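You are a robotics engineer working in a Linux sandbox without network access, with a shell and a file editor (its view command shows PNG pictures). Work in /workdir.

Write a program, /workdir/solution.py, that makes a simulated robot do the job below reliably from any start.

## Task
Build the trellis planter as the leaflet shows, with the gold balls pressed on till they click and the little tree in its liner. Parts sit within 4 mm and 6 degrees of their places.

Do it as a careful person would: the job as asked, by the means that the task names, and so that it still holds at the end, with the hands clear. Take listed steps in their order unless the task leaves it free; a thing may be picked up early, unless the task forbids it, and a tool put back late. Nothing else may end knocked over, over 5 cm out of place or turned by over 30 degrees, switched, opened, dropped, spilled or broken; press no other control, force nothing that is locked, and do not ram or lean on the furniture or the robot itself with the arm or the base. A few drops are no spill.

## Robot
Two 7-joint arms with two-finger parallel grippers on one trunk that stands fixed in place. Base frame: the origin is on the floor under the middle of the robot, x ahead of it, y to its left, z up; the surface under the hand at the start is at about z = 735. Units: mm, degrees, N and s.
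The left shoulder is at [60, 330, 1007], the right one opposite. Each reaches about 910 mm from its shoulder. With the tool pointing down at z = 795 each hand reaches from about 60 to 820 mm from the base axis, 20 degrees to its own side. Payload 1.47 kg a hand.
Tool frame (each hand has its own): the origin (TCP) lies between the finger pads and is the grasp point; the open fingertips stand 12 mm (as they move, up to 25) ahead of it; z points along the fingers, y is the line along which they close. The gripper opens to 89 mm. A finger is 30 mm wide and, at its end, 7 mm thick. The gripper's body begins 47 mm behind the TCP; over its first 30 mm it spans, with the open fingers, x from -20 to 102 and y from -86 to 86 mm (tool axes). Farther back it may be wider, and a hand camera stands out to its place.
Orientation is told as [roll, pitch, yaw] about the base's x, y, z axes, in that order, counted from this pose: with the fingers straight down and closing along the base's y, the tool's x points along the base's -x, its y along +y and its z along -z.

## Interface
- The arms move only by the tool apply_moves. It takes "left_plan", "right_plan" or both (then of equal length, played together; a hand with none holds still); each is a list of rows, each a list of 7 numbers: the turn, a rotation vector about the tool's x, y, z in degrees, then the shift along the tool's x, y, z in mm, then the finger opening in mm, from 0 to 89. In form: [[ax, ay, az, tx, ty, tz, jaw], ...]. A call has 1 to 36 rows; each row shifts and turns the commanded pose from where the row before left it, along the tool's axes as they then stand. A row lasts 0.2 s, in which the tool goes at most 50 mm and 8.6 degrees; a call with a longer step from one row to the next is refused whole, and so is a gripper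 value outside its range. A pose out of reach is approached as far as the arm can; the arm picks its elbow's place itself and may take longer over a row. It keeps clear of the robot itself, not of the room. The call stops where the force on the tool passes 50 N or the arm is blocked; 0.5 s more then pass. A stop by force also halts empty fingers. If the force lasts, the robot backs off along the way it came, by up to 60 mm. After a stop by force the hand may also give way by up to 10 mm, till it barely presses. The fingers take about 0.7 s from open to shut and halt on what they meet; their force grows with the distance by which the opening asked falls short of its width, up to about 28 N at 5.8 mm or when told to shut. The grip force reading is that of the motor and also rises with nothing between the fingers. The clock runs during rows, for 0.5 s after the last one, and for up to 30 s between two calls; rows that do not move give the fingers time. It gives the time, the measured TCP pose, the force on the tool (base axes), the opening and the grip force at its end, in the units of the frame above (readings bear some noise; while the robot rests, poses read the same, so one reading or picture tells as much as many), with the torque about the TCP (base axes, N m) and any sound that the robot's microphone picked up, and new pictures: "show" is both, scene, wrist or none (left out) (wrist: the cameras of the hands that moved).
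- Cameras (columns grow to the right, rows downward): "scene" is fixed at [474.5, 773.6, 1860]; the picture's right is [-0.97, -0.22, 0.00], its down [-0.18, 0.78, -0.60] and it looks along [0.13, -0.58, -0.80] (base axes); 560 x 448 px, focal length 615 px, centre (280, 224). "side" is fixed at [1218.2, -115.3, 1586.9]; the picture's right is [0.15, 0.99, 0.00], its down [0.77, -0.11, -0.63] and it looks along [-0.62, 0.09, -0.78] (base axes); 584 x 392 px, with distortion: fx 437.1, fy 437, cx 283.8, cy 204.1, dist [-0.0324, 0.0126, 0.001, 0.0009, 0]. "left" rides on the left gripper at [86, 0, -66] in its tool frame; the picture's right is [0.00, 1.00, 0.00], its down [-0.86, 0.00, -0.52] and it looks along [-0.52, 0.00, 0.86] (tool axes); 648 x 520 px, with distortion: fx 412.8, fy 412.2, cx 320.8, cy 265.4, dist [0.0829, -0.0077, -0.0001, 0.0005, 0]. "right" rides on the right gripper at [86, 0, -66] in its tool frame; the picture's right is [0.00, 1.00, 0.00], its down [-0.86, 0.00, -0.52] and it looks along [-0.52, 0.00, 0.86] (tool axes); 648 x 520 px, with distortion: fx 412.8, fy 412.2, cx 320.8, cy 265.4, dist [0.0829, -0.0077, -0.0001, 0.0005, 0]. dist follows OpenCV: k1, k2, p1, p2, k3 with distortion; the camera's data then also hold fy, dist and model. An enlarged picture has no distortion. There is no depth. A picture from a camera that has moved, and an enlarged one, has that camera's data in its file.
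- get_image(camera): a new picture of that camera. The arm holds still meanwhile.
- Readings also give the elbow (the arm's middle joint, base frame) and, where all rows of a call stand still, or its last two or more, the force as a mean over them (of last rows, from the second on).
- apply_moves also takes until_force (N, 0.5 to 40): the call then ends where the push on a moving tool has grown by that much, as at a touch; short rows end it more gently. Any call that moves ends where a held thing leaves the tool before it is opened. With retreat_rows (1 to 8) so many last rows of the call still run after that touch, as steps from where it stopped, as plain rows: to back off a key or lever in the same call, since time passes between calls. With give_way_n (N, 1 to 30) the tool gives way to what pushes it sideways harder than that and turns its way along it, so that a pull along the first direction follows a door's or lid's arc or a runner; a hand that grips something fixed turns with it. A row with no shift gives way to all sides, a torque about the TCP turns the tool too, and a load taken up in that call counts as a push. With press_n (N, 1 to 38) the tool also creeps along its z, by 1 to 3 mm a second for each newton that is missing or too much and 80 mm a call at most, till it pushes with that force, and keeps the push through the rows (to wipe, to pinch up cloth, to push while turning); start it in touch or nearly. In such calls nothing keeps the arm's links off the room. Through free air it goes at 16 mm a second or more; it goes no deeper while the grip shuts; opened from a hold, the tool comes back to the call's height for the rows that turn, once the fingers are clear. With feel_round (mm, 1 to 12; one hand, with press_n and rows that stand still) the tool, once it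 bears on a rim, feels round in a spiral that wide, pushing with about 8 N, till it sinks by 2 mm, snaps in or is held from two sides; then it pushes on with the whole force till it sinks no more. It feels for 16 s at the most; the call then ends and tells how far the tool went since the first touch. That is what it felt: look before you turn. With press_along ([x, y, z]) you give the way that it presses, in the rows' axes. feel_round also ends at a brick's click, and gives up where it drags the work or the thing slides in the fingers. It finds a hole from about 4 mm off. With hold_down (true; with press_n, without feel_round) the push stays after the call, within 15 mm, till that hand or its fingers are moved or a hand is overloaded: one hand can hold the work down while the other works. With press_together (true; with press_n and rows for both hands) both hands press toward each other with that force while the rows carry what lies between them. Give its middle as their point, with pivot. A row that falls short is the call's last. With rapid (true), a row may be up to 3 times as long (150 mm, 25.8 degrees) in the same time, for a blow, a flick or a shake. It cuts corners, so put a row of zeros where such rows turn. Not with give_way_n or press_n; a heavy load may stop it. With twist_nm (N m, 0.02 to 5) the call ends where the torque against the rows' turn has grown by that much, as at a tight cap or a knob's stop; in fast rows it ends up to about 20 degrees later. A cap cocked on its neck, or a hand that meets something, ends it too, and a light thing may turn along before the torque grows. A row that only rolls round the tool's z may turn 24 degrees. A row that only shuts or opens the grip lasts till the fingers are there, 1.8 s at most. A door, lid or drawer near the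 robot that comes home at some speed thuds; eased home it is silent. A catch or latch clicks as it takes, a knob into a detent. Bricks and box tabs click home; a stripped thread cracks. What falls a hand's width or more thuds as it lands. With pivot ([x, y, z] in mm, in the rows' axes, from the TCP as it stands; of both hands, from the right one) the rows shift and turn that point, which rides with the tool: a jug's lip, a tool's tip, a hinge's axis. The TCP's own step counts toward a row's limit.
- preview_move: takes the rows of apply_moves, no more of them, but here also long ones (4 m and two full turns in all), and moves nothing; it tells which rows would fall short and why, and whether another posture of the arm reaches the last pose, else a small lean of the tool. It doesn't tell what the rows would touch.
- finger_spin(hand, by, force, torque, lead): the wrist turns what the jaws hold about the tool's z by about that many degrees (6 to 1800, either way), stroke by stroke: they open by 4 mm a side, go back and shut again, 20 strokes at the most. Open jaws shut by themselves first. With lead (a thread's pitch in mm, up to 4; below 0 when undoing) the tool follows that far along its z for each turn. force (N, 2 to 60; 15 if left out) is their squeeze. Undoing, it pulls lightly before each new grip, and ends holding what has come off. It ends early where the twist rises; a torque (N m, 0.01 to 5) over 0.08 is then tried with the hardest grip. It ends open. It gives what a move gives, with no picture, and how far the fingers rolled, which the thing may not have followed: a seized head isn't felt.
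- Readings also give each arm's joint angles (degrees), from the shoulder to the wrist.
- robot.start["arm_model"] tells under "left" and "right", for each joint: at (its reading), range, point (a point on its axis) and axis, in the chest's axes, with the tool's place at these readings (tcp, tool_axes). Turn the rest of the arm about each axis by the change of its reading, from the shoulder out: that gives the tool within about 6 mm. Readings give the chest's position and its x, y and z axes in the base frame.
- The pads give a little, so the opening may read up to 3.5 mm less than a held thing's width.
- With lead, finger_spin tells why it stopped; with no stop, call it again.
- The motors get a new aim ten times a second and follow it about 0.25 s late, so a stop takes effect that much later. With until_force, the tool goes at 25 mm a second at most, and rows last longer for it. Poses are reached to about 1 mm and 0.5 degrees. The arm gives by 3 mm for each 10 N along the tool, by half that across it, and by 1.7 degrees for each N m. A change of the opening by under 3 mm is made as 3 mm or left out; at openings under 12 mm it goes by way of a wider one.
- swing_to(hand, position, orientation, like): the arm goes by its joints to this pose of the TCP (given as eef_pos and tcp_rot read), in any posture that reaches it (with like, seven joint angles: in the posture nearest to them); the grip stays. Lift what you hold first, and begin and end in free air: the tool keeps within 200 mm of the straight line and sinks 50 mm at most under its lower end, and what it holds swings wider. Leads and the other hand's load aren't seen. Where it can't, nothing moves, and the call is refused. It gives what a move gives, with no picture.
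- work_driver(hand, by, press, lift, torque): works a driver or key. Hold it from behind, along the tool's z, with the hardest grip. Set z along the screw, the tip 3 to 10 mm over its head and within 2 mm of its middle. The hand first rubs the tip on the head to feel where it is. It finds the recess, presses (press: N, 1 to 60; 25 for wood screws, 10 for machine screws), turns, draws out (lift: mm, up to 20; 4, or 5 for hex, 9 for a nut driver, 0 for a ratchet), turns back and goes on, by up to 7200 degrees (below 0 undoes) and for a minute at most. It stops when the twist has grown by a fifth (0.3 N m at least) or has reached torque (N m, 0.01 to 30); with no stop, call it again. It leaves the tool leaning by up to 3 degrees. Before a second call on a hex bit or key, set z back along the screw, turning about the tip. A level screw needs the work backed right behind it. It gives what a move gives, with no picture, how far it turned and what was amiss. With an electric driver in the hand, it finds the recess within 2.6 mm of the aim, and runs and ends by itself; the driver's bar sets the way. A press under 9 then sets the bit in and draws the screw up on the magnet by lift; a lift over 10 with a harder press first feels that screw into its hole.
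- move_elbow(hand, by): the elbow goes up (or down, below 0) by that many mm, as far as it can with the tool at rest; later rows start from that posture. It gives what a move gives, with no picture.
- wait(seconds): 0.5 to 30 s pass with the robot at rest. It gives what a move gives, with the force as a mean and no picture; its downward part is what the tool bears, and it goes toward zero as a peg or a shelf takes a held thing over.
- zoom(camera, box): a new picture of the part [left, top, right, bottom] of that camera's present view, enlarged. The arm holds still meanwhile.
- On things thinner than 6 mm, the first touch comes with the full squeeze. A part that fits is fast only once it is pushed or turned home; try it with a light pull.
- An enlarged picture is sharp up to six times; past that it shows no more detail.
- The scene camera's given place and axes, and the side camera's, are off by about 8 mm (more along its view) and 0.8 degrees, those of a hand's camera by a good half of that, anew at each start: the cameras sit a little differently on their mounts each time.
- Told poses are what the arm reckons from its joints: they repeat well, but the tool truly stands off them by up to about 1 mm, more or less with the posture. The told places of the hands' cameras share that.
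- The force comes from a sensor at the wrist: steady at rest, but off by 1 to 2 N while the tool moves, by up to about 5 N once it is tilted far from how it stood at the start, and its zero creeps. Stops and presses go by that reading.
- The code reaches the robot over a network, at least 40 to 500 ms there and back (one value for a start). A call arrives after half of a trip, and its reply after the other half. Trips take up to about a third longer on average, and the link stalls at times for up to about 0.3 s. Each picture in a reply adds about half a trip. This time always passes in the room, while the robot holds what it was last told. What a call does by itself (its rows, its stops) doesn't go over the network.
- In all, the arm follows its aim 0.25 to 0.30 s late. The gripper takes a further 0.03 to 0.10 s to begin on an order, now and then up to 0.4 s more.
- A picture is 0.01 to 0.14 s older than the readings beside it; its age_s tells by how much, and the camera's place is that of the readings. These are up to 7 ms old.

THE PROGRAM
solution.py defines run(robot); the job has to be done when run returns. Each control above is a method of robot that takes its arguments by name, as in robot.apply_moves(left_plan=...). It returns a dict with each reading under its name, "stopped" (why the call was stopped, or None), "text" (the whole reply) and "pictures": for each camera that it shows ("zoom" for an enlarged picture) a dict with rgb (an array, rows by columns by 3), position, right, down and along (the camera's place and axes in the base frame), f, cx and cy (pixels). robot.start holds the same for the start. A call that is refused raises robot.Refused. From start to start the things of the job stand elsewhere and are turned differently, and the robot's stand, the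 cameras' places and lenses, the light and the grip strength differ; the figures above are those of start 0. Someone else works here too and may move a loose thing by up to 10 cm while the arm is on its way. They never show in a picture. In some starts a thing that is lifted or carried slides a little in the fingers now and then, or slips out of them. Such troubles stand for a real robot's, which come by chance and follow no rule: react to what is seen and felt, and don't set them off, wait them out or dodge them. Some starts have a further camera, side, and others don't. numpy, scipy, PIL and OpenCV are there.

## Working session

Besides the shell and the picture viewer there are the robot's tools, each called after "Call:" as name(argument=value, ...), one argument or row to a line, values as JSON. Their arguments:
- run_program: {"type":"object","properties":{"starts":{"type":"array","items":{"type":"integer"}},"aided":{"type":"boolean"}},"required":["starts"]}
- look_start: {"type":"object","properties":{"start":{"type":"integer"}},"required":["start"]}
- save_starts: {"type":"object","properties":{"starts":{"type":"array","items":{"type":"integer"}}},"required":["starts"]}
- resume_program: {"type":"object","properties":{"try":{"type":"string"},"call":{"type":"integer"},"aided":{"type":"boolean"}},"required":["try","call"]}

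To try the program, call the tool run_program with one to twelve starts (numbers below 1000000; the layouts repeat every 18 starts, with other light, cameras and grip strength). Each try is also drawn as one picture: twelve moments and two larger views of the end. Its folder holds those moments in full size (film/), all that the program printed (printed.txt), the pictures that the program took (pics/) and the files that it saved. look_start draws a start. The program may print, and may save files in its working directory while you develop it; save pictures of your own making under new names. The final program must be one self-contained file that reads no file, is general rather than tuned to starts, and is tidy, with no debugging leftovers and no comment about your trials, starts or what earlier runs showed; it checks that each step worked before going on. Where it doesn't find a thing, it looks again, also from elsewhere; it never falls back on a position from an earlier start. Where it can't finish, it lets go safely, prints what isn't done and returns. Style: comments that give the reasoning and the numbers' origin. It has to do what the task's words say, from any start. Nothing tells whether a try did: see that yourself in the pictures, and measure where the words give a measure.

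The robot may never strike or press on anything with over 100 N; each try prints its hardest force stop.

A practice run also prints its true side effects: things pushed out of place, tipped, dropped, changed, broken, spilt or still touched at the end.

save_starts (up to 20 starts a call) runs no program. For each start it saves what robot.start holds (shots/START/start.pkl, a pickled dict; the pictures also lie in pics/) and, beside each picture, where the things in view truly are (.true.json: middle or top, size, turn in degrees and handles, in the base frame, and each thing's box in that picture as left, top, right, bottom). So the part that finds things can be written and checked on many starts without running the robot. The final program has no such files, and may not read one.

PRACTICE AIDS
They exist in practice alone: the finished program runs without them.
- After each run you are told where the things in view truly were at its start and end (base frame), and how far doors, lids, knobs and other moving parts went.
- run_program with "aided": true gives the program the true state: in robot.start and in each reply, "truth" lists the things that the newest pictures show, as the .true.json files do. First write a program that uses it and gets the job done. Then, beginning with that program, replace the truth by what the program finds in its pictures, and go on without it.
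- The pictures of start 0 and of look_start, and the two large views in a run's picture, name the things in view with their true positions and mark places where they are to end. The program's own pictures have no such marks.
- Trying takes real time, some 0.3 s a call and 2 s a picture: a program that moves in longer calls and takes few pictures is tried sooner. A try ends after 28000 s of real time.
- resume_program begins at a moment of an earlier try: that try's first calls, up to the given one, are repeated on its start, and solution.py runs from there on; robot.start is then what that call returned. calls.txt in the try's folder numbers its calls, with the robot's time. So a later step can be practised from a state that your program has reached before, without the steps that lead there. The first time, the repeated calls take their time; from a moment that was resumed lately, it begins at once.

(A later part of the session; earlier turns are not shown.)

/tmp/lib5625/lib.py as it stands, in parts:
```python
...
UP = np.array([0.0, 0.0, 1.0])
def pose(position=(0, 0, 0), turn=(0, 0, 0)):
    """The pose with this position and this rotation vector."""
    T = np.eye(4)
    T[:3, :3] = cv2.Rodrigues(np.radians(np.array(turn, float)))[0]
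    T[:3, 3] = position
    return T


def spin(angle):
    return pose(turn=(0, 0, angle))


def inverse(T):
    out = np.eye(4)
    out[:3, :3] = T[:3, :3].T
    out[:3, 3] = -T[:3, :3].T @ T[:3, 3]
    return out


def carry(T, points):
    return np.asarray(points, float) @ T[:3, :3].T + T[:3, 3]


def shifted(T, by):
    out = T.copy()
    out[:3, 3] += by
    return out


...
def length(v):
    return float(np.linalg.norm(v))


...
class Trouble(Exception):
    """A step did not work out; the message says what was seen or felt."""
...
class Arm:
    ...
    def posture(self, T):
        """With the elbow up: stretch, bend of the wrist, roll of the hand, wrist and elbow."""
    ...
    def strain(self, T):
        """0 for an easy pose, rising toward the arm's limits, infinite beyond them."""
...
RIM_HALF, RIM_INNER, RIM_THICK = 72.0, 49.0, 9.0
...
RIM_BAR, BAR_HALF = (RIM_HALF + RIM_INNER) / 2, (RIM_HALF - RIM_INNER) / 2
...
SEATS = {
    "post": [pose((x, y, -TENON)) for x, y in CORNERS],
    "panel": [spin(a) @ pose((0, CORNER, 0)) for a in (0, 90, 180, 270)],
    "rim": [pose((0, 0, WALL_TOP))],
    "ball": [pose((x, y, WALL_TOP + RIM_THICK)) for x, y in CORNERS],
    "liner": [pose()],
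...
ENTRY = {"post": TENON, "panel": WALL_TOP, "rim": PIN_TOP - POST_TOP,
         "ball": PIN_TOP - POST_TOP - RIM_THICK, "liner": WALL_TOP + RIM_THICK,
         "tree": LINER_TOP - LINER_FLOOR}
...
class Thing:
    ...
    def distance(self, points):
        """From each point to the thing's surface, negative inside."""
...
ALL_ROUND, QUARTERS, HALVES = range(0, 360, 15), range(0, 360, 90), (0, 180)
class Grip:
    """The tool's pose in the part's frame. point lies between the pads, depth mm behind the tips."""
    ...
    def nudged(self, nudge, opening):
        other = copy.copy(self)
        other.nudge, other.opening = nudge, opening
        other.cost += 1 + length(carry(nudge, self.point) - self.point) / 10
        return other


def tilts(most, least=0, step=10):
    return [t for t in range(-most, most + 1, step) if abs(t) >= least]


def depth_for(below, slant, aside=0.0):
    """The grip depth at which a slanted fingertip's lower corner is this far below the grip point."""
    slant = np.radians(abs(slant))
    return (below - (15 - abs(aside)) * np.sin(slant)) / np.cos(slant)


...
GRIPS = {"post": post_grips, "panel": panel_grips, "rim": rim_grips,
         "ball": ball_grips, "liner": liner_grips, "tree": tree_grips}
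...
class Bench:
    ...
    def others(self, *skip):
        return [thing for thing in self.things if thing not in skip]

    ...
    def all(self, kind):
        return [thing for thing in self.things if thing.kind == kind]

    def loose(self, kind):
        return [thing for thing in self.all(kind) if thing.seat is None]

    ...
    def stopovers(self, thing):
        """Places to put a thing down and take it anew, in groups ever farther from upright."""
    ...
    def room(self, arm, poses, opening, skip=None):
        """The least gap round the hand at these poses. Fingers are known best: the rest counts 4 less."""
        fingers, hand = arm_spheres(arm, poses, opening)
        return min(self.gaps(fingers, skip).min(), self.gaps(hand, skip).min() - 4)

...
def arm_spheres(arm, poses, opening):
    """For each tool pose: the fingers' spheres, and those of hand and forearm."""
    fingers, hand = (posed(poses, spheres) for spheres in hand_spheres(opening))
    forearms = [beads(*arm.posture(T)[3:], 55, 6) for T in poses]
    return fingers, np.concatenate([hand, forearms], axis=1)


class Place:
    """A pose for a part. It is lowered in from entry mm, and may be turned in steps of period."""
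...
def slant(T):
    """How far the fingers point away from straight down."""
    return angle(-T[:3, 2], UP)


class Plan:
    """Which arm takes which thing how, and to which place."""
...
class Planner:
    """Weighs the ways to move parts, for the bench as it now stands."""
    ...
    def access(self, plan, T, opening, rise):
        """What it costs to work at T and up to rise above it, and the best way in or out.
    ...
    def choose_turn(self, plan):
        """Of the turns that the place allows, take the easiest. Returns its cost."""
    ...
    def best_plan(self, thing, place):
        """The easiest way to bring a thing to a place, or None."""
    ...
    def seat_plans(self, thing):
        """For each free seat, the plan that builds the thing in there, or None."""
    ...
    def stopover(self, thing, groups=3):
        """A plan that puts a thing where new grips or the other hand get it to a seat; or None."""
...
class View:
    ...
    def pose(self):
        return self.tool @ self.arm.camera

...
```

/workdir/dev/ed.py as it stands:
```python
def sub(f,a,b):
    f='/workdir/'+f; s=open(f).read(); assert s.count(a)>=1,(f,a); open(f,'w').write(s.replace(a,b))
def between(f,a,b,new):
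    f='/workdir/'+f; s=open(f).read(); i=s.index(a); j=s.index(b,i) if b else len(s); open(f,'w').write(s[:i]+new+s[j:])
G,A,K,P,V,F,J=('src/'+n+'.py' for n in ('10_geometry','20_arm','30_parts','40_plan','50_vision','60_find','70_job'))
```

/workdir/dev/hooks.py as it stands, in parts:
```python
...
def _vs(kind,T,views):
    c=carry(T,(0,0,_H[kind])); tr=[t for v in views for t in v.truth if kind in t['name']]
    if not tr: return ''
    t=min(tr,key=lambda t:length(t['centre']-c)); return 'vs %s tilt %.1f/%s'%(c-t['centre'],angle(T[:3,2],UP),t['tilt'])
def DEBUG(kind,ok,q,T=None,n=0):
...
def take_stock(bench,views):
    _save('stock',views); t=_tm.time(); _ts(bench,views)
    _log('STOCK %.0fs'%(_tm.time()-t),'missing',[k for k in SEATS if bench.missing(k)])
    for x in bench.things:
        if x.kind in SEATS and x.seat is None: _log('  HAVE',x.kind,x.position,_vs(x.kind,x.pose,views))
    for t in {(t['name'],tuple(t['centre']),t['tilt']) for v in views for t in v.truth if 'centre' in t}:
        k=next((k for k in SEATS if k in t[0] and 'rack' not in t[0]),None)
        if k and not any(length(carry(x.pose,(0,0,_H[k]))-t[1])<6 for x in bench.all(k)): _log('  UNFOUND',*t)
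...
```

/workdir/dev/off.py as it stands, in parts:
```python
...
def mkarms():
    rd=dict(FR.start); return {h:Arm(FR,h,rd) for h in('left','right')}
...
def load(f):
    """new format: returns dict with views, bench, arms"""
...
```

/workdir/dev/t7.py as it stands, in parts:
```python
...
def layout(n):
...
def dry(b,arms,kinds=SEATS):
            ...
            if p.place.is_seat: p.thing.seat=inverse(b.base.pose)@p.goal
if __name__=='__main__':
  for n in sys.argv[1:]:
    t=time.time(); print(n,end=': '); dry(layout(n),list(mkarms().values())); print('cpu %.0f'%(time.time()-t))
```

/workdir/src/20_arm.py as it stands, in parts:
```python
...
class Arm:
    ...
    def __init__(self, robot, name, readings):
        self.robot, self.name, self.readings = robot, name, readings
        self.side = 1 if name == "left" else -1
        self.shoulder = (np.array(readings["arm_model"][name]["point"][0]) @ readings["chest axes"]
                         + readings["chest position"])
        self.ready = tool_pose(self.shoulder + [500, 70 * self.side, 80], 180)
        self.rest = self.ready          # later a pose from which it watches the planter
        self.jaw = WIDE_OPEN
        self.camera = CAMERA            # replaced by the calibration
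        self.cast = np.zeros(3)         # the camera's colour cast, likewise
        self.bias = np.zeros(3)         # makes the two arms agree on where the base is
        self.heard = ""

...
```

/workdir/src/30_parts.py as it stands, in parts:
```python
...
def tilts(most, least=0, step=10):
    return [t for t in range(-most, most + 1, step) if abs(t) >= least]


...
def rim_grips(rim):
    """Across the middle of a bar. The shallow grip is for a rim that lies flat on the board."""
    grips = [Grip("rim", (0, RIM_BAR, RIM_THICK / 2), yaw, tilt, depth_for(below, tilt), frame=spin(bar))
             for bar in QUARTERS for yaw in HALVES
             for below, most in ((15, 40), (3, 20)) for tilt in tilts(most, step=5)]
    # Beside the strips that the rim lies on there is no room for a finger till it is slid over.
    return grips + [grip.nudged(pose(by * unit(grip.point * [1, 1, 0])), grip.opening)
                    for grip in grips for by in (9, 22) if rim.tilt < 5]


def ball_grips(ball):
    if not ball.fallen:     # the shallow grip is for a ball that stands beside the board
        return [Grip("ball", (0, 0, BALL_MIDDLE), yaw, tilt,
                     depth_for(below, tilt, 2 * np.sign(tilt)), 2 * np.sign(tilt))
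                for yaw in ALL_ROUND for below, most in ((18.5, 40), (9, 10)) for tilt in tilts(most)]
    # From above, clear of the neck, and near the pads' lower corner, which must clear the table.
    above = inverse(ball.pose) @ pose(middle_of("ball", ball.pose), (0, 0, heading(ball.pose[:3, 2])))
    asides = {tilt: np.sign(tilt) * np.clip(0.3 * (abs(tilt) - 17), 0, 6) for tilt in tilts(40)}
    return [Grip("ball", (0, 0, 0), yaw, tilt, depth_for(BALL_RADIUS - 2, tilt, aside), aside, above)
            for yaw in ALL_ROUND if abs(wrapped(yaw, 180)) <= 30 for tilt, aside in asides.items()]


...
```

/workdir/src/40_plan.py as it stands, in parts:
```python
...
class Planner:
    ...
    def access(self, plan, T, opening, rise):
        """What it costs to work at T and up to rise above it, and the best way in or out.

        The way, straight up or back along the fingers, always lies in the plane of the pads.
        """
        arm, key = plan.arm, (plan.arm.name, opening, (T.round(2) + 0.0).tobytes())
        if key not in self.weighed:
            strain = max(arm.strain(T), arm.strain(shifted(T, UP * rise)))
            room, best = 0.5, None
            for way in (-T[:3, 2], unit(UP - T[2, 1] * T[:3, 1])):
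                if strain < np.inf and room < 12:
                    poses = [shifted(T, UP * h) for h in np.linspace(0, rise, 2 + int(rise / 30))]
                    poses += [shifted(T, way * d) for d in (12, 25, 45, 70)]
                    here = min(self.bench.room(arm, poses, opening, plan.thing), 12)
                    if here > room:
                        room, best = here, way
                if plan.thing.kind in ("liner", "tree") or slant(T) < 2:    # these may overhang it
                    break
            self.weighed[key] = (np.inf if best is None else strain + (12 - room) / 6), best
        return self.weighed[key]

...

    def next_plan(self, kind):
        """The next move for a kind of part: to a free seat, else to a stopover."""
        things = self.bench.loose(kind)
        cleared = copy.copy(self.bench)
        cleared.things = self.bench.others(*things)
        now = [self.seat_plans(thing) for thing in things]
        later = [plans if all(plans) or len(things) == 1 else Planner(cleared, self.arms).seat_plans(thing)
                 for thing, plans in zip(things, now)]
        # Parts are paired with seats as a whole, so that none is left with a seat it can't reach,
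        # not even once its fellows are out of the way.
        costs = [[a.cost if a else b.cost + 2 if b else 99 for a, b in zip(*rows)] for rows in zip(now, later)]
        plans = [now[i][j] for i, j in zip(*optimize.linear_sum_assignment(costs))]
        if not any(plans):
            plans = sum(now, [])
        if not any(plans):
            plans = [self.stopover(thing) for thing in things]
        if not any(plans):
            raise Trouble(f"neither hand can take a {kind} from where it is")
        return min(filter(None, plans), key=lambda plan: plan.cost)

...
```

Call:
run_program(
  starts=[36,37,38,39,40,41,42,43,44,45,46,47],
  aided=true,
)

```text
start 36: the program ran to its end; ended at 251 s after 126 calls; force stops 0; side effects: none; picture: runs/012_start36/film.png
truly, at the start (base frame, mm): grooved post middle [560.0, -182.0, 813.0], turned -90.0 degrees; grooved post middle [560.0, -234.0, 813.0], turned -90.0 degrees; grooved post middle [560.0, -286.0, 813.0], turned -90.0 degrees; grooved post middle [560.0, -338.0, 813.0], turned -90.0 degrees; trellis panel middle [625.0, 270.0, 794.0], turned -90.0 degrees; trellis panel middle [683.0, 270.0, 794.0], turned -90.0 degrees; trellis panel middle [741.0, 270.0, 794.0], turned -90.0 degrees; trellis panel middle [799.0, 270.0, 794.0], turned -90.0 degrees; planter rim middle [794.0, -10.0, 763.0], turned -90.0 degrees; zinc liner middle [660.0, -194.0, 805.0], turned 127.0 degrees; silk box tree middle [760.0, -327.0, 853.0], turned -78.0 degrees; ball finial middle [523.0, 337.0, 761.0], turned -166.0 degrees; ball finial middle [533.0, 143.0, 761.0], turned 107.0 degrees; ball finial middle [681.0, 132.0, 761.0], turned -64.0 degrees; ball finial middle [828.0, 94.0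, 761.0], turned -58.0 degrees; planter base middle [615.0, -10.0, 756.0], turned -90.0 degrees
truly, at the end (base frame, mm): grooved post middle [560.0, -182.0, 813.0], turned -90.0 degrees; grooved post middle [560.0, -234.0, 813.0], turned -90.0 degrees; grooved post middle [560.0, -286.0, 813.0], turned -90.0 degrees; grooved post middle [560.0, -338.0, 813.0], turned -91.0 degrees; trellis panel middle [625.0, 270.0, 794.0], turned -90.0 degrees; trellis panel middle [683.0, 270.0, 794.0], turned -90.0 degrees; trellis panel middle [741.0, 270.0, 794.0], turned -90.0 degrees; trellis panel middle [799.0, 270.0, 794.0], turned -90.0 degrees; planter rim middle [794.0, -10.0, 763.0], turned -90.0 degrees; zinc liner middle [660.0, -194.0, 805.0], turned 127.0 degrees; silk box tree middle [760.0, -327.0, 853.0], turned -78.0 degrees; ball finial middle [523.0, 337.0, 761.0], turned -166.0 degrees; ball finial middle [533.0, 143.0, 761.0], turned 107.0 degrees; ball finial middle [681.0, 132.0, 761.0], turned -64.0 degrees; ball finial middle [828.0, 94.0, 761.0], turned -58.0 degrees
   at call 83
Looking again, as practice drop.
CRASH KeyError('tilt')

start 37: the program ran to its end; ended at 1510 s after 717 calls; force stops 0; side effects: none; picture: runs/012_start37/film.png
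truly, at the start (base frame, mm): grooved post middle [560.0, -82.0, 813.0], turned -90.0 degrees; grooved post middle [560.0, -134.0, 813.0], turned -90.0 degrees; grooved post middle [560.0, -186.0, 813.0], turned -90.0 degrees; grooved post middle [560.0, -238.0, 813.0], turned -90.0 degrees; trellis panel middle [625.0, 370.0, 794.0], turned -90.0 degrees; trellis panel middle [683.0, 370.0, 794.0], turned -90.0 degrees; trellis panel middle [741.0, 370.0, 794.0], turned -90.0 degrees; trellis panel middle [799.0, 370.0, 794.0], turned -90.0 degrees; planter rim middle [794.0, 90.0, 763.0], turned -90.0 degrees; zinc liner middle [792.0, -85.0, 805.0], turned -47.0 degrees; silk box tree middle [667.0, -64.0, 853.0], turned 108.0 degrees; ball finial middle [680.0, 218.0, 761.0], turned -133.0 degrees; ball finial middle [720.0, 273.0, 761.0], turned 69.0 degrees; ball finial middle [663.0, 266.0, 761.0], turned 67.0 degrees; ball finial middle [764.0, 231.0, 761.0], turned -62.0 degrees; planter base middle [615.0, 90.0, 756.0], turned -90.0 degrees
truly, at the end (base frame, mm): grooved post middle [725.0, 54.0, 779.0], turned 64.0 degrees; grooved post middle [673.0, 148.0, 819.0], turned -90.0 degrees; grooved post middle [557.0, 148.0, 819.0], turned 0.0 degrees; grooved post middle [557.0, 32.0, 819.0], turned 0.0 degrees; trellis panel middle [625.0, 370.0, 794.0], turned -90.0 degrees; trellis panel middle [683.0, 370.0, 794.0], turned -90.0 degrees; trellis panel middle [741.0, 370.0, 794.0], turned -90.0 degrees; trellis panel middle [799.0, 370.0, 794.0], turned -90.0 degrees; planter rim middle [794.0, 90.0, 763.0], turned -90.0 degrees; zinc liner middle [792.0, -85.0, 805.0], turned -47.0 degrees; silk box tree middle [667.0, -64.0, 853.0], turned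 108.0 degrees; ball finial middle [680.0, 218.0, 761.0], turned -133.0 degrees; ball finial middle [720.0, 273.0, 761.0], turned 69.0 degrees; ball finial middle [663.0, 266.0, 761.0], turned 67.0 degrees; ball finial middle [764.0, 231.0, 761.0], turned -62.0 degrees
   at call 111
Looking again, as practice drop.
   at call 233
Looking again, as practice drop.
   at call 357
Looking again, as neither hand can take a post from where it is.
   at call 477
Looking again, as neither hand can take a post from where it is.
   at call 517
Looking again, as neither hand can take a post from where it is.
   at call 597
Looking again, as neither hand can take a post from where it is.
   at call 717
Stopping, as neither hand can take a post from where it is.
Not done: 1 x post not built in, 4 x panel not built in, 1 x rim not built in, 4 x ball not built in, 1 x liner not built in, 1 x tree not built in.

start 38: the program ran to its end; ended at 269 s after 131 calls; force stops 0; side effects: none; picture: runs/012_start38/film.png
truly, at the start (base frame, mm): grooved post middle [560.0, -182.0, 813.0], turned -90.0 degrees; grooved post middle [560.0, -234.0, 813.0], turned -90.0 degrees; grooved post middle [560.0, -286.0, 813.0], turned -90.0 degrees; grooved post middle [560.0, -338.0, 813.0], turned -90.0 degrees; trellis panel middle [625.0, 270.0, 794.0], turned -90.0 degrees; trellis panel middle [683.0, 270.0, 794.0], turned -90.0 degrees; trellis panel middle [741.0, 270.0, 794.0], turned -90.0 degrees; trellis panel middle [799.0, 270.0, 794.0], turned -90.0 degrees; planter rim middle [794.0, -10.0, 763.0], turned -90.0 degrees; zinc liner middle [705.0, -164.0, 805.0], turned 66.0 degrees; silk box tree middle [648.0, -339.0, 853.0], turned -62.0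 degrees; ball finial middle [739.0, 135.0, 761.0], turned -34.0 degrees; ball finial middle [584.0, 233.0, 761.0], turned 77.0 degrees; ball finial middle [525.0, 213.0, 761.0], turned -23.0 degrees; ball finial middle [585.0, 109.0, 761.0], turned -64.0 degrees; planter base middle [615.0, -10.0, 756.0], turned -90.0 degrees
truly, at the end (base frame, mm): grooved post middle [557.0, 48.0, 819.0], turned 0.0 degrees; grooved post middle [560.0, -234.0, 813.0], turned -90.0 degrees; grooved post middle [560.0, -286.0, 813.0], turned -90.0 degrees; grooved post middle [560.0, -338.0, 813.0], turned -90.0 degrees; trellis panel middle [625.0, 270.0, 794.0], turned -90.0 degrees; trellis panel middle [683.0, 270.0, 794.0], turned -90.0 degrees; trellis panel middle [741.0, 270.0, 794.0], turned -90.0 degrees; trellis panel middle [799.0, 270.0, 794.0], turned -90.0 degrees; planter rim middle [794.0, -10.0, 763.0], turned -90.0 degrees; zinc liner middle [705.0, -164.0, 805.0], turned 66.0 degrees; silk box tree middle [648.0, -339.0, 853.0], turned -62.0 degrees; ball finial middle [739.0, 135.0, 761.0], turned -34.0 degrees; ball finial middle [584.0, 233.0, 761.0], turned 77.0 degrees; ball finial middle [525.0, 213.0, 761.0], turned -23.0 degrees; ball finial middle [585.0, 109.0, 761.0], turned -64.0 degrees
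   at call 88
Looking again, as practice drop.
CRASH KeyError('tilt')

start 39: the program ran to its end; ended at 440 s after 231 calls; force stops 0; side effects: none; picture: runs/012_start39/film.png
truly, at the start (base frame, mm): grooved post middle [560.0, -182.0, 813.0], turned -90.0 degrees; grooved post middle [560.0, -234.0, 813.0], turned -90.0 degrees; grooved post middle [560.0, -286.0, 813.0], turned -90.0 degrees; grooved post middle [560.0, -338.0, 813.0], turned -90.0 degrees; trellis panel middle [625.0, 270.0, 794.0], turned -90.0 degrees; trellis panel middle [683.0, 270.0, 794.0], turned -90.0 degrees; trellis panel middle [741.0, 270.0, 794.0], turned -90.0 degrees; trellis panel middle [799.0, 270.0, 794.0], turned -90.0 degrees; planter rim middle [794.0, -10.0, 763.0], turned -90.0 degrees; zinc liner middle [672.0, -185.0, 805.0], turned 1.0 degrees; silk box tree middle [709.0, -493.0, 775.0], turned -5.0 degrees; ball finial middle [647.0, 189.0, 761.0], turned -28.0 degrees; ball finial middle [582.0, 184.0, 761.0], turned 161.0 degrees; ball finial middle [697.0, 118.0, 761.0], turned 74.0 degrees; ball finial middle [608.0, 129.0, 761.0], turned 69.0 degrees; serviette middle [731.0, 797.0, 751.0], its own corners [[751.0, 872.0, 736.0], [805.0, 751.0, 736.0], [763.0, 696.0, 736.0], [659.0, 844.0, 736.0]], 25% lying open
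truly, at the end (base frame, mm): grooved post middle [673.0, -68.0, 819.0], turned -90.0 degrees; grooved post middle [557.0, -68.0, 819.0], turned -90.0 degrees; grooved post middle [673.0, 48.0, 819.0], turned 0.0 degrees; grooved post middle [557.0, 48.0, 819.0], turned 0.0 degrees; trellis panel middle [558.0, -9.0, 816.0], turned -90.0 degrees; trellis panel middle [683.0, 270.0, 794.0], turned -90.0 degrees; trellis panel middle [741.0, 270.0, 794.0], turned -90.0 degrees; trellis panel middle [799.0, 270.0, 794.0], turned -90.0 degrees; planter rim middle [794.0, -10.0, 763.0], turned -90.0 degrees; zinc liner middle [672.0, -185.0, 805.0], turned 1.0 degrees; silk box tree middle [709.0, -493.0, 775.0], turned -5.0 degrees; ball finial middle [647.0, 189.0, 761.0], turned -28.0 degrees; ball finial middle [582.0, 184.0, 761.0], turned 161.0 degrees; ball finial middle [697.0, 118.0, 761.0], turned 74.0 degrees; ball finial middle [608.0, 129.0, 761.0], turned 69.0 degrees
   at call 187
Looking again, as practice drop.
CRASH KeyError('tilt')

start 40: the program ran to its end; ended at 578 s after 296 calls; force stops 0; side effects: none; picture: runs/012_start40/film.png
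truly, at the start (base frame, mm): grooved post middle [560.0, -182.0, 813.0], turned -90.0 degrees; grooved post middle [560.0, -234.0, 813.0], turned -90.0 degrees; grooved post middle [560.0, -286.0, 813.0], turned -90.0 degrees; grooved post middle [560.0, -338.0, 813.0], turned -90.0 degrees; trellis panel middle [625.0, 270.0, 794.0], turned -90.0 degrees; trellis panel middle [683.0, 270.0, 794.0], turned -90.0 degrees; trellis panel middle [741.0, 270.0, 794.0], turned -90.0 degrees; trellis panel middle [799.0, 270.0, 794.0], turned -90.0 degrees; planter rim middle [794.0, -10.0, 763.0], turned -90.0 degrees; zinc liner middle [834.0, -167.0, 805.0], turned 111.0 degrees; silk box tree middle [693.0, -364.0, 853.0], turned 39.0 degrees; ball finial middle [596.0, 114.0, 761.0], turned 0.0 degrees; ball finial middle [531.0, 450.0, 746.0], turned -132.0 degrees; ball finial middle [521.0, 140.0, 761.0], turned -45.0 degrees; ball finial middle [670.0, 133.0, 761.0], turned -92.0 degrees; planter base middle [615.0, -10.0, 756.0], turned -90.0 degrees
truly, at the end (base frame, mm): grooved post middle [557.0, -68.0, 819.0], turned -90.0 degrees; grooved post middle [557.0, 48.0, 819.0], turned 1.0 degrees; grooved post middle [673.0, -68.0, 819.0], turned -90.0 degrees; grooved post middle [673.0, 48.0, 819.0], turned 179.0 degrees; trellis panel middle [616.0, 49.0, 816.0], turned 0.0 degrees; trellis panel middle [683.0, 271.0, 794.0], turned -90.0 degrees; trellis panel middle [741.0, 270.0, 794.0], turned -90.0 degrees; trellis panel middle [799.0, 270.0, 794.0], turned -90.0 degrees; planter rim middle [794.0, -10.0, 763.0], turned -90.0 degrees; zinc liner middle [834.0, -167.0, 805.0], turned 111.0 degrees; silk box tree middle [693.0, -364.0, 853.0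], turned 39.0 degrees; ball finial middle [596.0, 114.0, 761.0], turned 0.0 degrees; ball finial middle [531.0, 450.0, 746.0], turned -132.0 degrees; ball finial middle [521.0, 140.0, 761.0], turned -45.0 degrees; ball finial middle [670.0, 133.0, 761.0], turned -92.0 degrees
   at call 252
Looking again, as practice drop.
CRASH KeyError('tilt')

start 41: the program ran to its end; ended at 1171 s after 504 calls; force stops 0; side effects: none; picture: runs/012_start41/film.png
truly, at the start (base frame, mm): grooved post middle [560.0, -82.0, 813.0], turned -90.0 degrees; grooved post middle [560.0, -134.0, 813.0], turned -90.0 degrees; grooved post middle [560.0, -186.0, 813.0], turned -90.0 degrees; grooved post middle [560.0, -238.0, 813.0], turned -90.0 degrees; trellis panel middle [625.0, 370.0, 794.0], turned -90.0 degrees; trellis panel middle [683.0, 370.0, 794.0], turned -90.0 degrees; trellis panel middle [741.0, 370.0, 794.0], turned -90.0 degrees; trellis panel middle [799.0, 370.0, 794.0], turned -90.0 degrees; planter rim middle [794.0, 90.0, 763.0], turned -90.0 degrees; zinc liner middle [814.0, -130.0, 805.0], turned -90.0 degrees; silk box tree middle [640.0, -136.0, 853.0], turned -153.0 degrees; ball finial middle [640.0, 241.0, 761.0], turned 32.0 degrees; ball finial middle [578.0, 368.0, 761.0], turned -77.0 degrees; ball finial middle [655.0, 287.0, 761.0], turned 117.0 degrees; ball finial middle [526.0, 205.0, 761.0], turned -114.0 degrees; planter base middle [615.0, 90.0, 756.0], turned -90.0 degrees
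truly, at the end (base frame, mm): grooved post middle [673.0, 148.0, 819.0], turned -90.0 degrees; grooved post middle [557.0, 148.0, 819.0], turned -180.0 degrees; grooved post middle [673.0, 32.0, 819.0], turned 179.0 degrees; grooved post middle [557.0, 32.0, 819.0], turned 0.0 degrees; trellis panel middle [558.0, 90.0, 816.0], turned -90.0 degrees; trellis panel middle [616.0, 148.0, 816.0], turned 0.0 degrees; trellis panel middle [615.0, 32.0, 816.0], turned 0.0 degrees; trellis panel middle [740.0, 194.0, 761.0], turned -1.0 degrees; planter rim middle [794.0, 90.0, 763.0], turned -90.0 degrees; zinc liner middle [814.0, -130.0, 805.0], turned -90.0 degrees; silk box tree middle [640.0, -136.0, 853.0], turned -153.0 degrees; ball finial middle [640.0, 241.0, 761.0], turned 32.0 degrees; ball finial middle [578.0, 368.0, 761.0], turned -77.0 degrees; ball finial middle [655.0, 287.0, 761.0], turned 117.0 degrees; ball finial middle [526.0, 205.0, 761.0], turned -114.0 degrees
   at call 196
Looking again, as practice drop.
   at call 300
Looking again, as practice drop.
   at call 344
Looking again, as neither hand can take a panel from where it is.
   at call 384
Looking again, as neither hand can take a panel from where it is.
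   at call 424
Looking again, as neither hand can take a panel from where it is.
   at call 464
Looking again, as neither hand can take a panel from where it is.
   at call 504
SKIP neither hand can take a panel from where it is
Not done: 1 x panel not built in, 1 x rim not built in, 4 x ball not built in, 1 x liner not built in, 1 x tree not built in.

start 42: the program ran to its end; ended at 121 s after 71 calls; force stops 0; side effects: none; picture: runs/012_start42/film.png
truly, at the start (base frame, mm): grooved post middle [560.0, -282.0, 813.0], turned -90.0 degrees; grooved post middle [560.0, -334.0, 813.0], turned -90.0 degrees; grooved post middle [560.0, -386.0, 813.0], turned -90.0 degrees; grooved post middle [560.0, -438.0, 813.0], turned -90.0 degrees; trellis panel middle [625.0, 170.0, 794.0], turned -90.0 degrees; trellis panel middle [683.0, 170.0, 794.0], turned -90.0 degrees; trellis panel middle [741.0, 170.0, 794.0], turned -90.0 degrees; trellis panel middle [799.0, 170.0, 794.0], turned -90.0 degrees; planter rim middle [794.0, -110.0, 763.0], turned -90.0 degrees; zinc liner middle [697.0, -266.0, 805.0], turned 2.0 degrees; silk box tree middle [779.0, -430.0, 853.0], turned -170.0 degrees; ball finial middle [682.0, 51.0, 761.0], turned 80.0 degrees; ball finial middle [636.0, 327.0, 746.0], turned 25.0 degrees; ball finial middle [771.0, 9.0, 761.0], turned 158.0 degrees; ball finial middle [601.0, 1.0, 761.0], turned -132.0 degrees; planter base middle [615.0, -110.0, 756.0], turned -90.0 degrees
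truly, at the end (base frame, mm): grooved post middle [560.0, -282.0, 813.0], turned -90.0 degrees; grooved post middle [560.0, -334.0, 813.0], turned -90.0 degrees; grooved post middle [560.0, -386.0, 813.0], turned -90.0 degrees; grooved post middle [560.0, -438.0, 813.0], turned -90.0 degrees; trellis panel middle [625.0, 170.0, 794.0], turned -90.0 degrees; trellis panel middle [683.0, 170.0, 794.0], turned -90.0 degrees; trellis panel middle [741.0, 170.0, 794.0], turned -90.0 degrees; trellis panel middle [799.0, 170.0, 794.0], turned -90.0 degrees; planter rim middle [794.0, -110.0, 763.0], turned -90.0 degrees; zinc liner middle [697.0, -266.0, 805.0], turned 2.0 degrees; silk box tree middle [779.0, -430.0, 853.0], turned -170.0 degrees; ball finial middle [682.0, 51.0, 761.0], turned 80.0 degrees; ball finial middle [636.0, 327.0, 746.0], turned 25.0 degrees; ball finial middle [771.0, 9.0, 761.0], turned 158.0 degrees; ball finial middle [601.0, 1.0, 761.0], turned -132.0 degrees
CRASH KeyError('tilt')

start 43: the program ran to its end; ended at 623 s after 346 calls; force stops 0; side effects: none; picture: runs/012_start43/film.png
truly, at the start (base frame, mm): grooved post middle [560.0, -182.0, 813.0], turned -90.0 degrees; grooved post middle [560.0, -234.0, 813.0], turned -90.0 degrees; grooved post middle [560.0, -286.0, 813.0], turned -90.0 degrees; grooved post middle [560.0, -338.0, 813.0], turned -90.0 degrees; trellis panel middle [625.0, 270.0, 794.0], turned -90.0 degrees; trellis panel middle [683.0, 270.0, 794.0], turned -90.0 degrees; trellis panel middle [741.0, 270.0, 794.0], turned -90.0 degrees; trellis panel middle [799.0, 270.0, 794.0], turned -90.0 degrees; planter rim middle [794.0, -10.0, 763.0], turned -90.0 degrees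; zinc liner middle [701.0, -160.0, 805.0], turned -109.0 degrees; silk box tree middle [735.0, -342.0, 853.0], turned 97.0 degrees; ball finial middle [729.0, 101.0, 761.0], turned -122.0 degrees; ball finial middle [682.0, 116.0, 761.0], turned -117.0 degrees; ball finial middle [847.0, 177.0, 761.0], turned -72.0 degrees; ball finial middle [625.0, 146.0, 761.0], turned -23.0 degrees; planter base middle [615.0, -10.0, 756.0], turned -90.0 degrees
truly, at the end (base frame, mm): grooved post middle [673.0, -68.0, 819.0], turned -90.0 degrees; grooved post middle [557.0, 48.0, 819.0], turned 0.0 degrees; grooved post middle [673.0, 48.0, 819.0], turned -91.0 degrees; grooved post middle [557.0, -68.0, 819.0], turned -90.0 degrees; trellis panel middle [615.0, 47.0, 816.0], turned 0.0 degrees; trellis panel middle [557.0, -11.0, 816.0], turned -90.0 degrees; trellis panel middle [615.0, -69.0, 816.0], turned 0.0 degrees; trellis panel middle [673.0, -11.0, 816.0], turned -90.0 degrees; planter rim middle [615.0, -10.0, 871.0], turned 180.0 degrees; zinc liner middle [701.0, -160.0, 805.0], turned -109.0 degrees; silk box tree middle [735.0, -342.0, 853.0], turned 97.0 degrees; ball finial middle [729.0, 101.0, 761.0], turned -122.0 degrees; ball finial middle [682.0, 116.0, 761.0], turned -117.0 degrees; ball finial middle [847.0, 177.0, 761.0], turned -72.0 degrees; ball finial middle [625.0, 146.0, 761.0], turned -23.0 degrees
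   at call 301
Looking again, as practice drop.
CRASH KeyError('tilt')

start 44: the program ran to its end; ended at 704 s after 367 calls; force stops 0; side effects: none; picture: runs/012_start44/film.png
truly, at the start (base frame, mm): grooved post middle [560.0, -232.0, 813.0], turned -90.0 degrees; grooved post middle [560.0, -284.0, 813.0], turned -90.0 degrees; grooved post middle [560.0, -336.0, 813.0], turned -90.0 degrees; grooved post middle [560.0, -388.0, 813.0], turned -90.0 degrees; trellis panel middle [625.0, 220.0, 794.0], turned -90.0 degrees; trellis panel middle [683.0, 220.0, 794.0], turned -90.0 degrees; trellis panel middle [741.0, 220.0, 794.0], turned -90.0 degrees; trellis panel middle [799.0, 220.0, 794.0], turned -90.0 degrees; planter rim middle [794.0, -60.0, 763.0], turned -90.0 degrees; zinc liner middle [685.0, -244.0, 805.0], turned -120.0 degrees; silk box tree middle [743.0, -411.0, 853.0], turned 43.0 degrees; ball finial middle [626.0, 397.0, 746.0], turned -156.0 degrees; ball finial middle [574.0, 179.0, 761.0], turned -63.0 degrees; ball finial middle [541.0, 309.0, 751.0], turned -18.0 degrees; ball finial middle [774.0, 309.0, 751.0], turned -97.0 degrees; planter base middle [615.0, -60.0, 756.0], turned -90.0 degrees
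truly, at the end (base frame, mm): grooved post middle [557.0, -2.0, 819.0], turned 0.0 degrees; grooved post middle [673.0, -118.0, 819.0], turned -90.0 degrees; grooved post middle [557.0, -118.0, 819.0], turned -90.0 degrees; grooved post middle [673.0, -2.0, 819.0], turned -91.0 degrees; trellis panel middle [615.0, -2.0, 816.0], turned 0.0 degrees; trellis panel middle [557.0, -60.0, 816.0], turned -90.0 degrees; trellis panel middle [614.0, -118.0, 816.0], turned -180.0 degrees; trellis panel middle [673.0, -60.0, 816.0], turned -90.0 degrees; planter rim middle [615.0, -60.0, 871.0], turned 0.0 degrees; zinc liner middle [685.0, -244.0, 805.0], turned -120.0 degrees; silk box tree middle [743.0, -411.0, 853.0], turned 43.0 degrees; ball finial middle [626.0, 397.0, 746.0], turned -156.0 degrees; ball finial middle [634.0, -67.0, 778.0], turned -12.0 degrees; ball finial middle [541.0, 309.0, 751.0], turned -18.0 degrees; ball finial middle [774.0, 309.0, 751.0], turned -97.0 degrees
   at call 324
Looking again, as practice drop.
CRASH KeyError('tilt')

start 45: the program ran to its end; ended at 675 s after 316 calls; force stops 0; side effects: none; picture: runs/012_start45/film.png
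truly, at the start (base frame, mm): grooved post middle [560.0, -182.0, 813.0], turned -90.0 degrees; grooved post middle [560.0, -234.0, 813.0], turned -90.0 degrees; grooved post middle [560.0, -286.0, 813.0], turned -90.0 degrees; grooved post middle [560.0, -338.0, 813.0], turned -90.0 degrees; trellis panel middle [625.0, 270.0, 794.0], turned -90.0 degrees; trellis panel middle [683.0, 270.0, 794.0], turned -90.0 degrees; trellis panel middle [741.0, 270.0, 794.0], turned -90.0 degrees; trellis panel middle [799.0, 270.0, 794.0], turned -90.0 degrees; planter rim middle [794.0, -10.0, 763.0], turned -90.0 degrees; zinc liner middle [750.0, -159.0, 805.0], turned 18.0 degrees; silk box tree middle [685.0, -317.0, 853.0], turned -117.0 degrees; ball finial middle [662.0, 169.0, 761.0], turned 137.0 degrees; ball finial middle [731.0, 121.0, 761.0], turned 79.0 degrees; ball finial middle [528.0, 97.0, 761.0], turned 12.0 degrees; ball finial middle [806.0, 100.0, 761.0], turned -153.0 degrees; planter base middle [615.0, -10.0, 756.0], turned -90.0 degrees
truly, at the end (base frame, mm): grooved post middle [557.0, -68.0, 819.0], turned -89.0 degrees; grooved post middle [673.0, 48.0, 819.0], turned 179.0 degrees; grooved post middle [673.0, -68.0, 819.0], turned -90.0 degrees; grooved post middle [557.0, 48.0, 819.0], turned 0.0 degrees; trellis panel middle [557.0, -9.0, 816.0], turned -90.0 degrees; trellis panel middle [615.0, 48.0, 816.0], turned 0.0 degrees; trellis panel middle [615.0, -68.0, 816.0], turned 0.0 degrees; trellis panel middle [674.0, -10.0, 816.0], turned -90.0 degrees; planter rim middle [794.0, -10.0, 763.0], turned -90.0 degrees; zinc liner middle [750.0, -159.0, 805.0], turned 18.0 degrees; silk box tree middle [685.0, -317.0, 853.0],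 turned -117.0 degrees; ball finial middle [662.0, 169.0, 761.0], turned 137.0 degrees; ball finial middle [731.0, 121.0, 761.0], turned 79.0 degrees; ball finial middle [528.0, 97.0, 761.0], turned 12.0 degrees; ball finial middle [806.0, 100.0, 761.0], turned -153.0 degrees
   at call 272
Looking again, as neither hand can take a rim from where it is.
CRASH KeyError('tilt')

start 46: the program ran to its end; ended at 1010 s after 572 calls; force stops 0; side effects: none; picture: runs/012_start46/film.png
truly, at the start (base frame, mm): grooved post middle [560.0, -82.0, 813.0], turned -90.0 degrees; grooved post middle [560.0, -134.0, 813.0], turned -90.0 degrees; grooved post middle [560.0, -186.0, 813.0], turned -90.0 degrees; grooved post middle [560.0, -238.0, 813.0], turned -90.0 degrees; trellis panel middle [625.0, 370.0, 794.0], turned -90.0 degrees; trellis panel middle [683.0, 370.0, 794.0], turned -90.0 degrees; trellis panel middle [741.0, 370.0, 794.0], turned -90.0 degrees; trellis panel middle [799.0, 370.0, 794.0], turned -90.0 degrees; planter rim middle [794.0, 90.0, 763.0], turned -90.0 degrees; zinc liner middle [666.0, -101.0, 805.0], turned 162.0 degrees; silk box tree middle [794.0, -154.0, 853.0], turned -165.0 degrees; ball finial middle [606.0, 459.0, 751.0], turned 123.0 degrees; ball finial middle [632.0, 279.0, 761.0], turned 35.0 degrees; ball finial middle [729.0, 233.0, 761.0], turned -72.0 degrees; ball finial middle [521.0, -20.0, 761.0], turned -135.0 degrees; planter base middle [615.0, 90.0, 756.0], turned -90.0 degrees
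truly, at the end (base frame, mm): grooved post middle [673.0, 148.0, 819.0], turned -89.0 degrees; grooved post middle [557.0, 148.0, 819.0], turned -89.0 degrees; grooved post middle [673.0, 32.0, 819.0], turned 0.0 degrees; grooved post middle [557.0, 32.0, 819.0], turned 0.0 degrees; trellis panel middle [557.0, 89.0, 816.0], turned -90.0 degrees; trellis panel middle [615.0, 147.0, 816.0], turned 0.0 degrees; trellis panel middle [672.0, 89.0, 816.0], turned 90.0 degrees; trellis panel middle [614.0, 31.0, 816.0], turned 0.0 degrees; planter rim middle [614.0, 89.0, 871.0], turned -90.0 degrees; zinc liner middle [616.0, 90.0, 827.0], turned -153.0 degrees; silk box tree middle [616.0, 89.0, 880.0], turned -147.0 degrees; ball finial middle [557.0, 32.0, 893.0], turned -89.0 degrees; ball finial middle [557.0, 148.0, 893.0], turned -14.0 degrees; ball finial middle [673.0, 148.0, 893.0], turned -177.0 degrees; ball finial middle [673.0, 32.0, 893.0], turned -103.0 degrees
   at call 442
Looking again, as practice drop.
   at call 529
Looking again, as practice drop.
The planter is built.

start 47: the program ran to its end; ended at 1062 s after 521 calls; force stops 0; side effects: none; picture: runs/012_start47/film.png
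truly, at the start (base frame, mm): grooved post middle [560.0, -182.0, 813.0], turned -90.0 degrees; grooved post middle [560.0, -234.0, 813.0], turned -90.0 degrees; grooved post middle [560.0, -286.0, 813.0], turned -90.0 degrees; grooved post middle [560.0, -338.0, 813.0], turned -90.0 degrees; trellis panel middle [625.0, 270.0, 794.0], turned -90.0 degrees; trellis panel middle [683.0, 270.0, 794.0], turned -90.0 degrees; trellis panel middle [741.0, 270.0, 794.0], turned -90.0 degrees; trellis panel middle [799.0, 270.0, 794.0], turned -90.0 degrees; planter rim middle [794.0, -10.0, 763.0], turned -90.0 degrees; zinc liner middle [801.0, -266.0, 805.0], turned 41.0 degrees; silk box tree middle [644.0, -338.0, 853.0], turned 16.0 degrees; ball finial middle [544.0, 341.0, 761.0], turned -57.0 degrees; ball finial middle [618.0, 190.0, 761.0], turned -25.0 degrees; ball finial middle [594.0, 94.0, 761.0], turned -108.0 degrees; ball finial middle [743.0, 140.0, 761.0], turned -130.0 degrees; serviette middle [731.0, 797.0, 751.0], its own corners [[751.0, 872.0, 736.0], [805.0, 751.0, 736.0], [763.0, 696.0, 736.0], [659.0, 844.0, 736.0]], 25% lying open
truly, at the end (base frame, mm): grooved post middle [557.0, 48.0, 819.0], turned 0.0 degrees; grooved post middle [673.0, 48.0, 819.0], turned 0.0 degrees; grooved post middle [673.0, -68.0, 819.0], turned -90.0 degrees; grooved post middle [557.0, -68.0, 819.0], turned -90.0 degrees; trellis panel middle [616.0, -68.0, 816.0], turned 0.0 degrees; trellis panel middle [616.0, 48.0, 816.0], turned 0.0 degrees; trellis panel middle [558.0, -10.0, 816.0], turned -90.0 degrees; trellis panel middle [674.0, -10.0, 816.0], turned -90.0 degrees; planter rim middle [616.0, -9.0, 871.0], turned -90.0 degrees; zinc liner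 middle [616.0, -10.0, 827.0], turned 56.0 degrees; silk box tree middle [615.0, -10.0, 880.0], turned -56.0 degrees; ball finial middle [557.0, 48.0, 893.0], turned 57.0 degrees; ball finial middle [557.0, -68.0, 893.0], turned -55.0 degrees; ball finial middle [673.0, -68.0, 893.0], turned -3.0 degrees; ball finial middle [673.0, 48.0, 893.0], turned -101.0 degrees
The planter is built.
```

```bash
cd /workdir/dev && sed -i "s/tuple(t\['centre'\]),t\['tilt'\]) for/tuple(t['centre']),t.get('tilt')) for/; s/angle(T\[:3,2\],UP),t\['tilt'\])/angle(T[:3,2],UP),t.get('tilt'))/" hooks.py && grep -h "HAVE rim\|HAVE liner\|HAVE ball" ../runs/012_start45/log.txt | head -6 | cut -c1-90; cat ../runs/012_*/log.txt | grep NEAR | python3 -c "
import sys,re,collections
D=collections.defaultdict(list)
for l in sys.stdin:
    k=l.split()[1]; m=re.findall(r'q (\S+) n (\d+)',l); q=[float(a) for a,b in m if int(b)>50]
    D[k].append(max(q) if q else None)
for k,v in D.items(): s=sorted(x for x in v if x is not None); print(k,len(v),'unseen',v.count(None),s[:8],s[len(s)//2])
"; grep -h "UNFOUND\|STOCK" ../runs/012_start{37,41}/log.txt | cut -c1-80 | head -24; grep "HAVE post" ../runs/012_start37/log.txt | tail -1;  grep "HAVE panel" ../runs/012_start41/log.txt | tail -1; grep -h PLAN ../runs/012_start37/log.txt | cut -c1-140
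```

```text
  HAVE liner [ 749.3 -158.8  745.8] vs [-0.6  0.3  0.8] tilt 0.2/0
  HAVE rim [793.7 -10.1 759.5] vs [-0.4 -0.1  1. ] tilt 0.2/0
  HAVE ball [805.6  99.9 745.6] vs [-0.3 -0.3  1.1] tilt 0.9/0
  HAVE ball [730.8 121.  745. ] vs [-0.1 -0.2  0.5] tilt 0.7/0
  HAVE ball [661.8 169.2 744.5] vs [-0.2  0.1  0. ] tilt 0.4/0
  HAVE ball [528.2  97.7 744.4] vs [ 0.2  0.7 -0.1] tilt 0.2/0
tree 41 unseen 0 [0.67, 0.72, 0.72, 0.79, 0.79, 0.8, 0.8, 0.82] 0.89
liner 53 unseen 0 [0.7, 0.72, 0.72, 0.73, 0.73, 0.73, 0.75, 0.75] 0.85
rim 65 unseen 1 [0.76, 0.85, 0.87, 0.87, 0.87, 0.87, 0.88, 0.88] 0.94
post 62 unseen 0 [0.46, 0.5, 0.7, 0.71, 0.71, 0.71, 0.73, 0.75] 0.9
panel 84 unseen 0 [0.57, 0.58, 0.59, 0.59, 0.59, 0.61, 0.63, 0.63] 0.86
ball 198 unseen 88 [0.59, 0.63, 0.64, 0.65, 0.65, 0.65, 0.65, 0.67] 0.91
STOCK 72s missing []
STOCK 34s missing ['post']
  UNFOUND grooved post (725.0, 54.0, 779.0) 89
STOCK 22s missing []
STOCK 42s missing ['post']
  UNFOUND grooved post (725.0, 54.0, 779.0) 89
STOCK 19s missing ['post']
  UNFOUND grooved post (725.0, 54.0, 779.0) 89
STOCK 21s missing []
STOCK 49s missing ['post']
  UNFOUND grooved post (725.0, 54.0, 779.0) 89
STOCK 16s missing ['post']
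  UNFOUND grooved post (725.0, 54.0, 779.0) 89
STOCK 25s missing []
STOCK 42s missing []
STOCK 37s missing ['post']
  UNFOUND grooved post (725.0, 54.0, 779.0) 89
STOCK 23s missing []
STOCK 41s missing ['post']
  UNFOUND grooved post (725.0, 54.0, 779.0) 89
STOCK 15s missing ['post']
  UNFOUND grooved post (725.0, 54.0, 779.0) 89
STOCK 25s missing []
STOCK 128s missing []
  HAVE post [664.9  84.3 777.2] vs [ 0.9  0.2 -0.5] tilt 88.9/89
  HAVE panel [740.  241.  746.4] vs [-0.8  0.1 -0.2] tilt 72.9/73
PLAN post right [ 560.3 -238.2  744.9] tilt 0 -> [557.2  31.8 750.7] seat slant 0/0 d17 cost 7.6 nudge 0
PLAN post left [560.2 -82.  745.2] tilt 0 -> [673.1 147.9 750.7] seat slant 0/0 d17 cost 7.7 nudge 0
PLAN post right [ 560.3 -185.6  745.8] tilt 0 -> [557.1 147.8 750.7] seat slant 10/10 d17 cost 7.8 nudge 0
PLAN post left [ 560. -134.  745.] tilt 0 -> [673.1 147.9 750.7] seat slant 10/10 d17 cost 7.8 nudge 0
```

```bash
cd /workdir/dev && cat > t25.py <<'E'
from t7 import *
f=sorted(glob.glob(sys.argv[1]+'/*inspect_panel.pkl'))[-1]; d=load(f); b=d['bench']; arms=list(d['arms'].values())
t=b.loose('panel')[0]; t.pose=d['guess']; t.seat=inverse(b.base.pose)@t.pose
rim=b.loose('rim')[0]; pl=Planner(b,arms); place=Place(b.base.pose@SEATS['rim'][0],ENTRY['rim'],90,True)
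for g in GRIPS['rim'](rim):
    for arm in arms:
        p=Plan(arm,rim,g,place)
        if arm.posture(shifted(p.pick,UP*20))[0]>650 or abs(arm.posture(p.pick)[2])>150: continue
        fi,h=arm_spheres(arm,[p.pick,shifted(p.pick,UP*20)],g.opening)
        w=min([((x.distance(s[...,:3])-s[...,3]).min()-m,x.kind+n) for x in b.others(rim) for s,n,m in((fi,' f',0),(h,' h',4))])
        if w[0]>-2.5: print(arm.name,carry(rim.pose,g.point),'sl %.0f d %.0f nudge %.0f'%(slant(p.pick),g.depth,length(g.nudge[:3,3])),'str %.0f'%arm.posture(shifted(p.pick,UP*20))[0],'%.1f'%w[0],w[1],'acc %.1f'%pl.access(p,p.pick,g.opening,20)[0],'goal %.1f'%pl.choose_turn(p),arm.strain(p.lifted))
E
python3 t25.py ../runs/012_start45; grep -h "PLAN rim" ../runs/01[12]_*/log.txt | cut -c1-140 | tail -6
```

```text
left [793.7  50.4 763.9] sl 15 d -1 nudge 0 str 646 2.2 rim rack f acc inf goal 0.0 inf
left [793.7  50.4 763.9] sl 20 d -2 nudge 0 str 626 -0.5 post h acc inf goal 0.0 0.634430808672746
left [793.7  50.4 763.9] sl 15 d 12 nudge 9 str 645 -0.6 ball f acc inf goal 0.1 inf
left [793.7  50.4 763.9] sl 20 d 11 nudge 9 str 626 0.2 ball f acc inf goal 0.1 0.6462517919407128
left [793.7  50.4 763.9] sl 15 d -1 nudge 9 str 642 5.2 ball f acc inf goal 0.0 inf
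left [793.7  50.4 763.9] sl 20 d -2 nudge 9 str 622 -0.5 post h acc inf goal 0.0 0.49447688470577306
PLAN rim left [793.2  41.  759. ] tilt 0 -> [614.1  40.7 866.3] grip 20 cost 8.7 nudged
PLAN rim left [794.2  90.  758.8] tilt 0 -> [615.2  90.  866.3] grip 15 cost 8.4 nudged
PLAN rim left [793.5 -10.2 759.7] tilt 0 -> [614.9 -10.2 866.4] seat slant 20/20 d11 cost 15.4 nudge 0
PLAN rim right [794.  -59.7 759.8] tilt 0 -> [615.2 -59.9 866.8] seat slant 20/20 d11 cost 14.4 nudge 0
PLAN rim left [793.9  90.1 758.7] tilt 0 -> [615.1  90.  866.2] seat slant 15/15 d12 cost 14.0 nudge 0
PLAN rim right [793.9 -10.5 759.1] tilt 0 -> [614.9 -10.4 866.2] seat slant 20/20 d11 cost 14.9 nudge 0
```

```bash
cd /workdir/dev && python3 - <<'E'
from ed import *
sub(K,"    return [t for t in range(-most, most + 1, step) if abs(t) >= least]","    return [t for t in np.arange(-most, most + 1, step) if abs(t) >= least]")
between(K,'    """Across the middle of a bar.',"def ball_grips",'''    """Across a bar, near its middle. The shallow grip is for a rim that lies flat on the board."""
    grips = []
    for bar, along, yaw, (below, most) in itertools.product(QUARTERS, (0, -12, 12), HALVES, ((15, 40), (4, 20))):
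        for tilt in tilts(most, step=2.5):
            grip = Grip("rim", (along, RIM_BAR, RIM_THICK / 2), yaw, tilt, depth_for(below, tilt), frame=spin(bar))
            grip.cost += abs(along) / 12
            # Beside the strips that the rim lies on there is no room for a finger till it is slid over.
            grips += [grip] + [grip.nudged(pose(carry(spin(bar), (0, by, 0))), grip.opening)
                               for by in (7, 10, 22) if rim.tilt < 5 and below > 5]
    return grips


''')
between(P,"    def next_plan(self, kind):","        # Parts are paired",'''    def supposing(self, gone, added=()):
        """A planner for the bench as it would be after a change."""
        bench = copy.copy(self.bench)
        bench.things = self.bench.others(*gone) + list(added)
        return Planner(bench, self.arms)

    def can_take(self, thing):
        return any(self.seat_plans(thing)) or self.stopover(thing)

    def making_room(self, thing):
        """A plan that puts a neighbour aside so that the thing can be taken; or None."""
        for other in sum(map(self.bench.loose, ("ball", "liner", "tree")), []):
            if other is not thing and other.distance(thing.position) < 200 and self.supposing([other]).can_take(thing):
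                for plan in filter(None, (self.best_plan(other, place) for place in self.bench.stopovers(other)[0])):
                    if self.supposing([other], [Thing(other.kind, plan.goal)]).can_take(thing):
                        return plan
        return None

    def next_plan(self, kind):
        """The next move for a kind of part: to a free seat, else to a stopover, else to make room."""
        things = self.bench.loose(kind)
        now = [self.seat_plans(thing) for thing in things]
        later = [plans if all(plans) or len(things) == 1 else self.supposing(things).seat_plans(thing)
                 for thing, plans in zip(things, now)]
''')
sub(P,'''        if not any(plans):
            raise Trouble(f"neither''','''        if not any(plans):
            plans = [self.making_room(thing) for thing in things]
        if not any(plans):
            raise Trouble(f"neither''')
sub(P,"arm, key = plan.arm, (plan.arm.name, opening, (T.round(2) + 0.0).tobytes())","arm, key = plan.arm, (plan.arm, plan.thing, opening, (T.round(2) + 0.0).tobytes())")
s=open('t7.py').read()
s=s[:s.index("if __name__")]+'''if __name__=='__main__':
  for n in sys.argv[1:]:
    t=time.time(); print(n,end=': '); b=layout(int(n)%18); rng=np.random.default_rng(int(n)); arms=list(mkarms().values())
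    if int(n)>17:
        for x in b.things:
            if x.kind in('ball','liner','tree'): x.pose=shifted(x.pose,rng.normal(0,.7,3))
        for a in arms: a.shoulder=a.shoulder+rng.normal(0,2.5,3)
    dry(b,arms); print('cpu %.0f'%(time.time()-t),flush=True)
'''
open('t7.py','w').write(s)
import pickle,glob,numpy as np
c=np.array([pickle.load(open(f,'rb'))['chest position'] for f in glob.glob('/workdir/shots/*/start.pkl')]); print(c.min(0),c.max(0))
E
(python3 t7.py $(seq 18 35) > /tmp/o1 2>&1 &  python3 t7.py $(seq 36 53) > /tmp/o2 2>&1; wait); cat /tmp/o1 /tmp/o2 | python3 -c "
import sys,re
for l in sys.stdin:
    n,r=l.split(':',1); print(n,[x.strip() for x in r.split(';') if re.search('ri |spot|TROU|ROUTE|cpu',x)])"
```

```text
[-2.0000e-01 -2.0000e-01  1.0069e+03] [1.0000e-01 3.0000e-01 1.0073e+03]
Still running in the background as job /tmp/bash_jobs.1000/36d7aac5bca2 (pid 6037).
```

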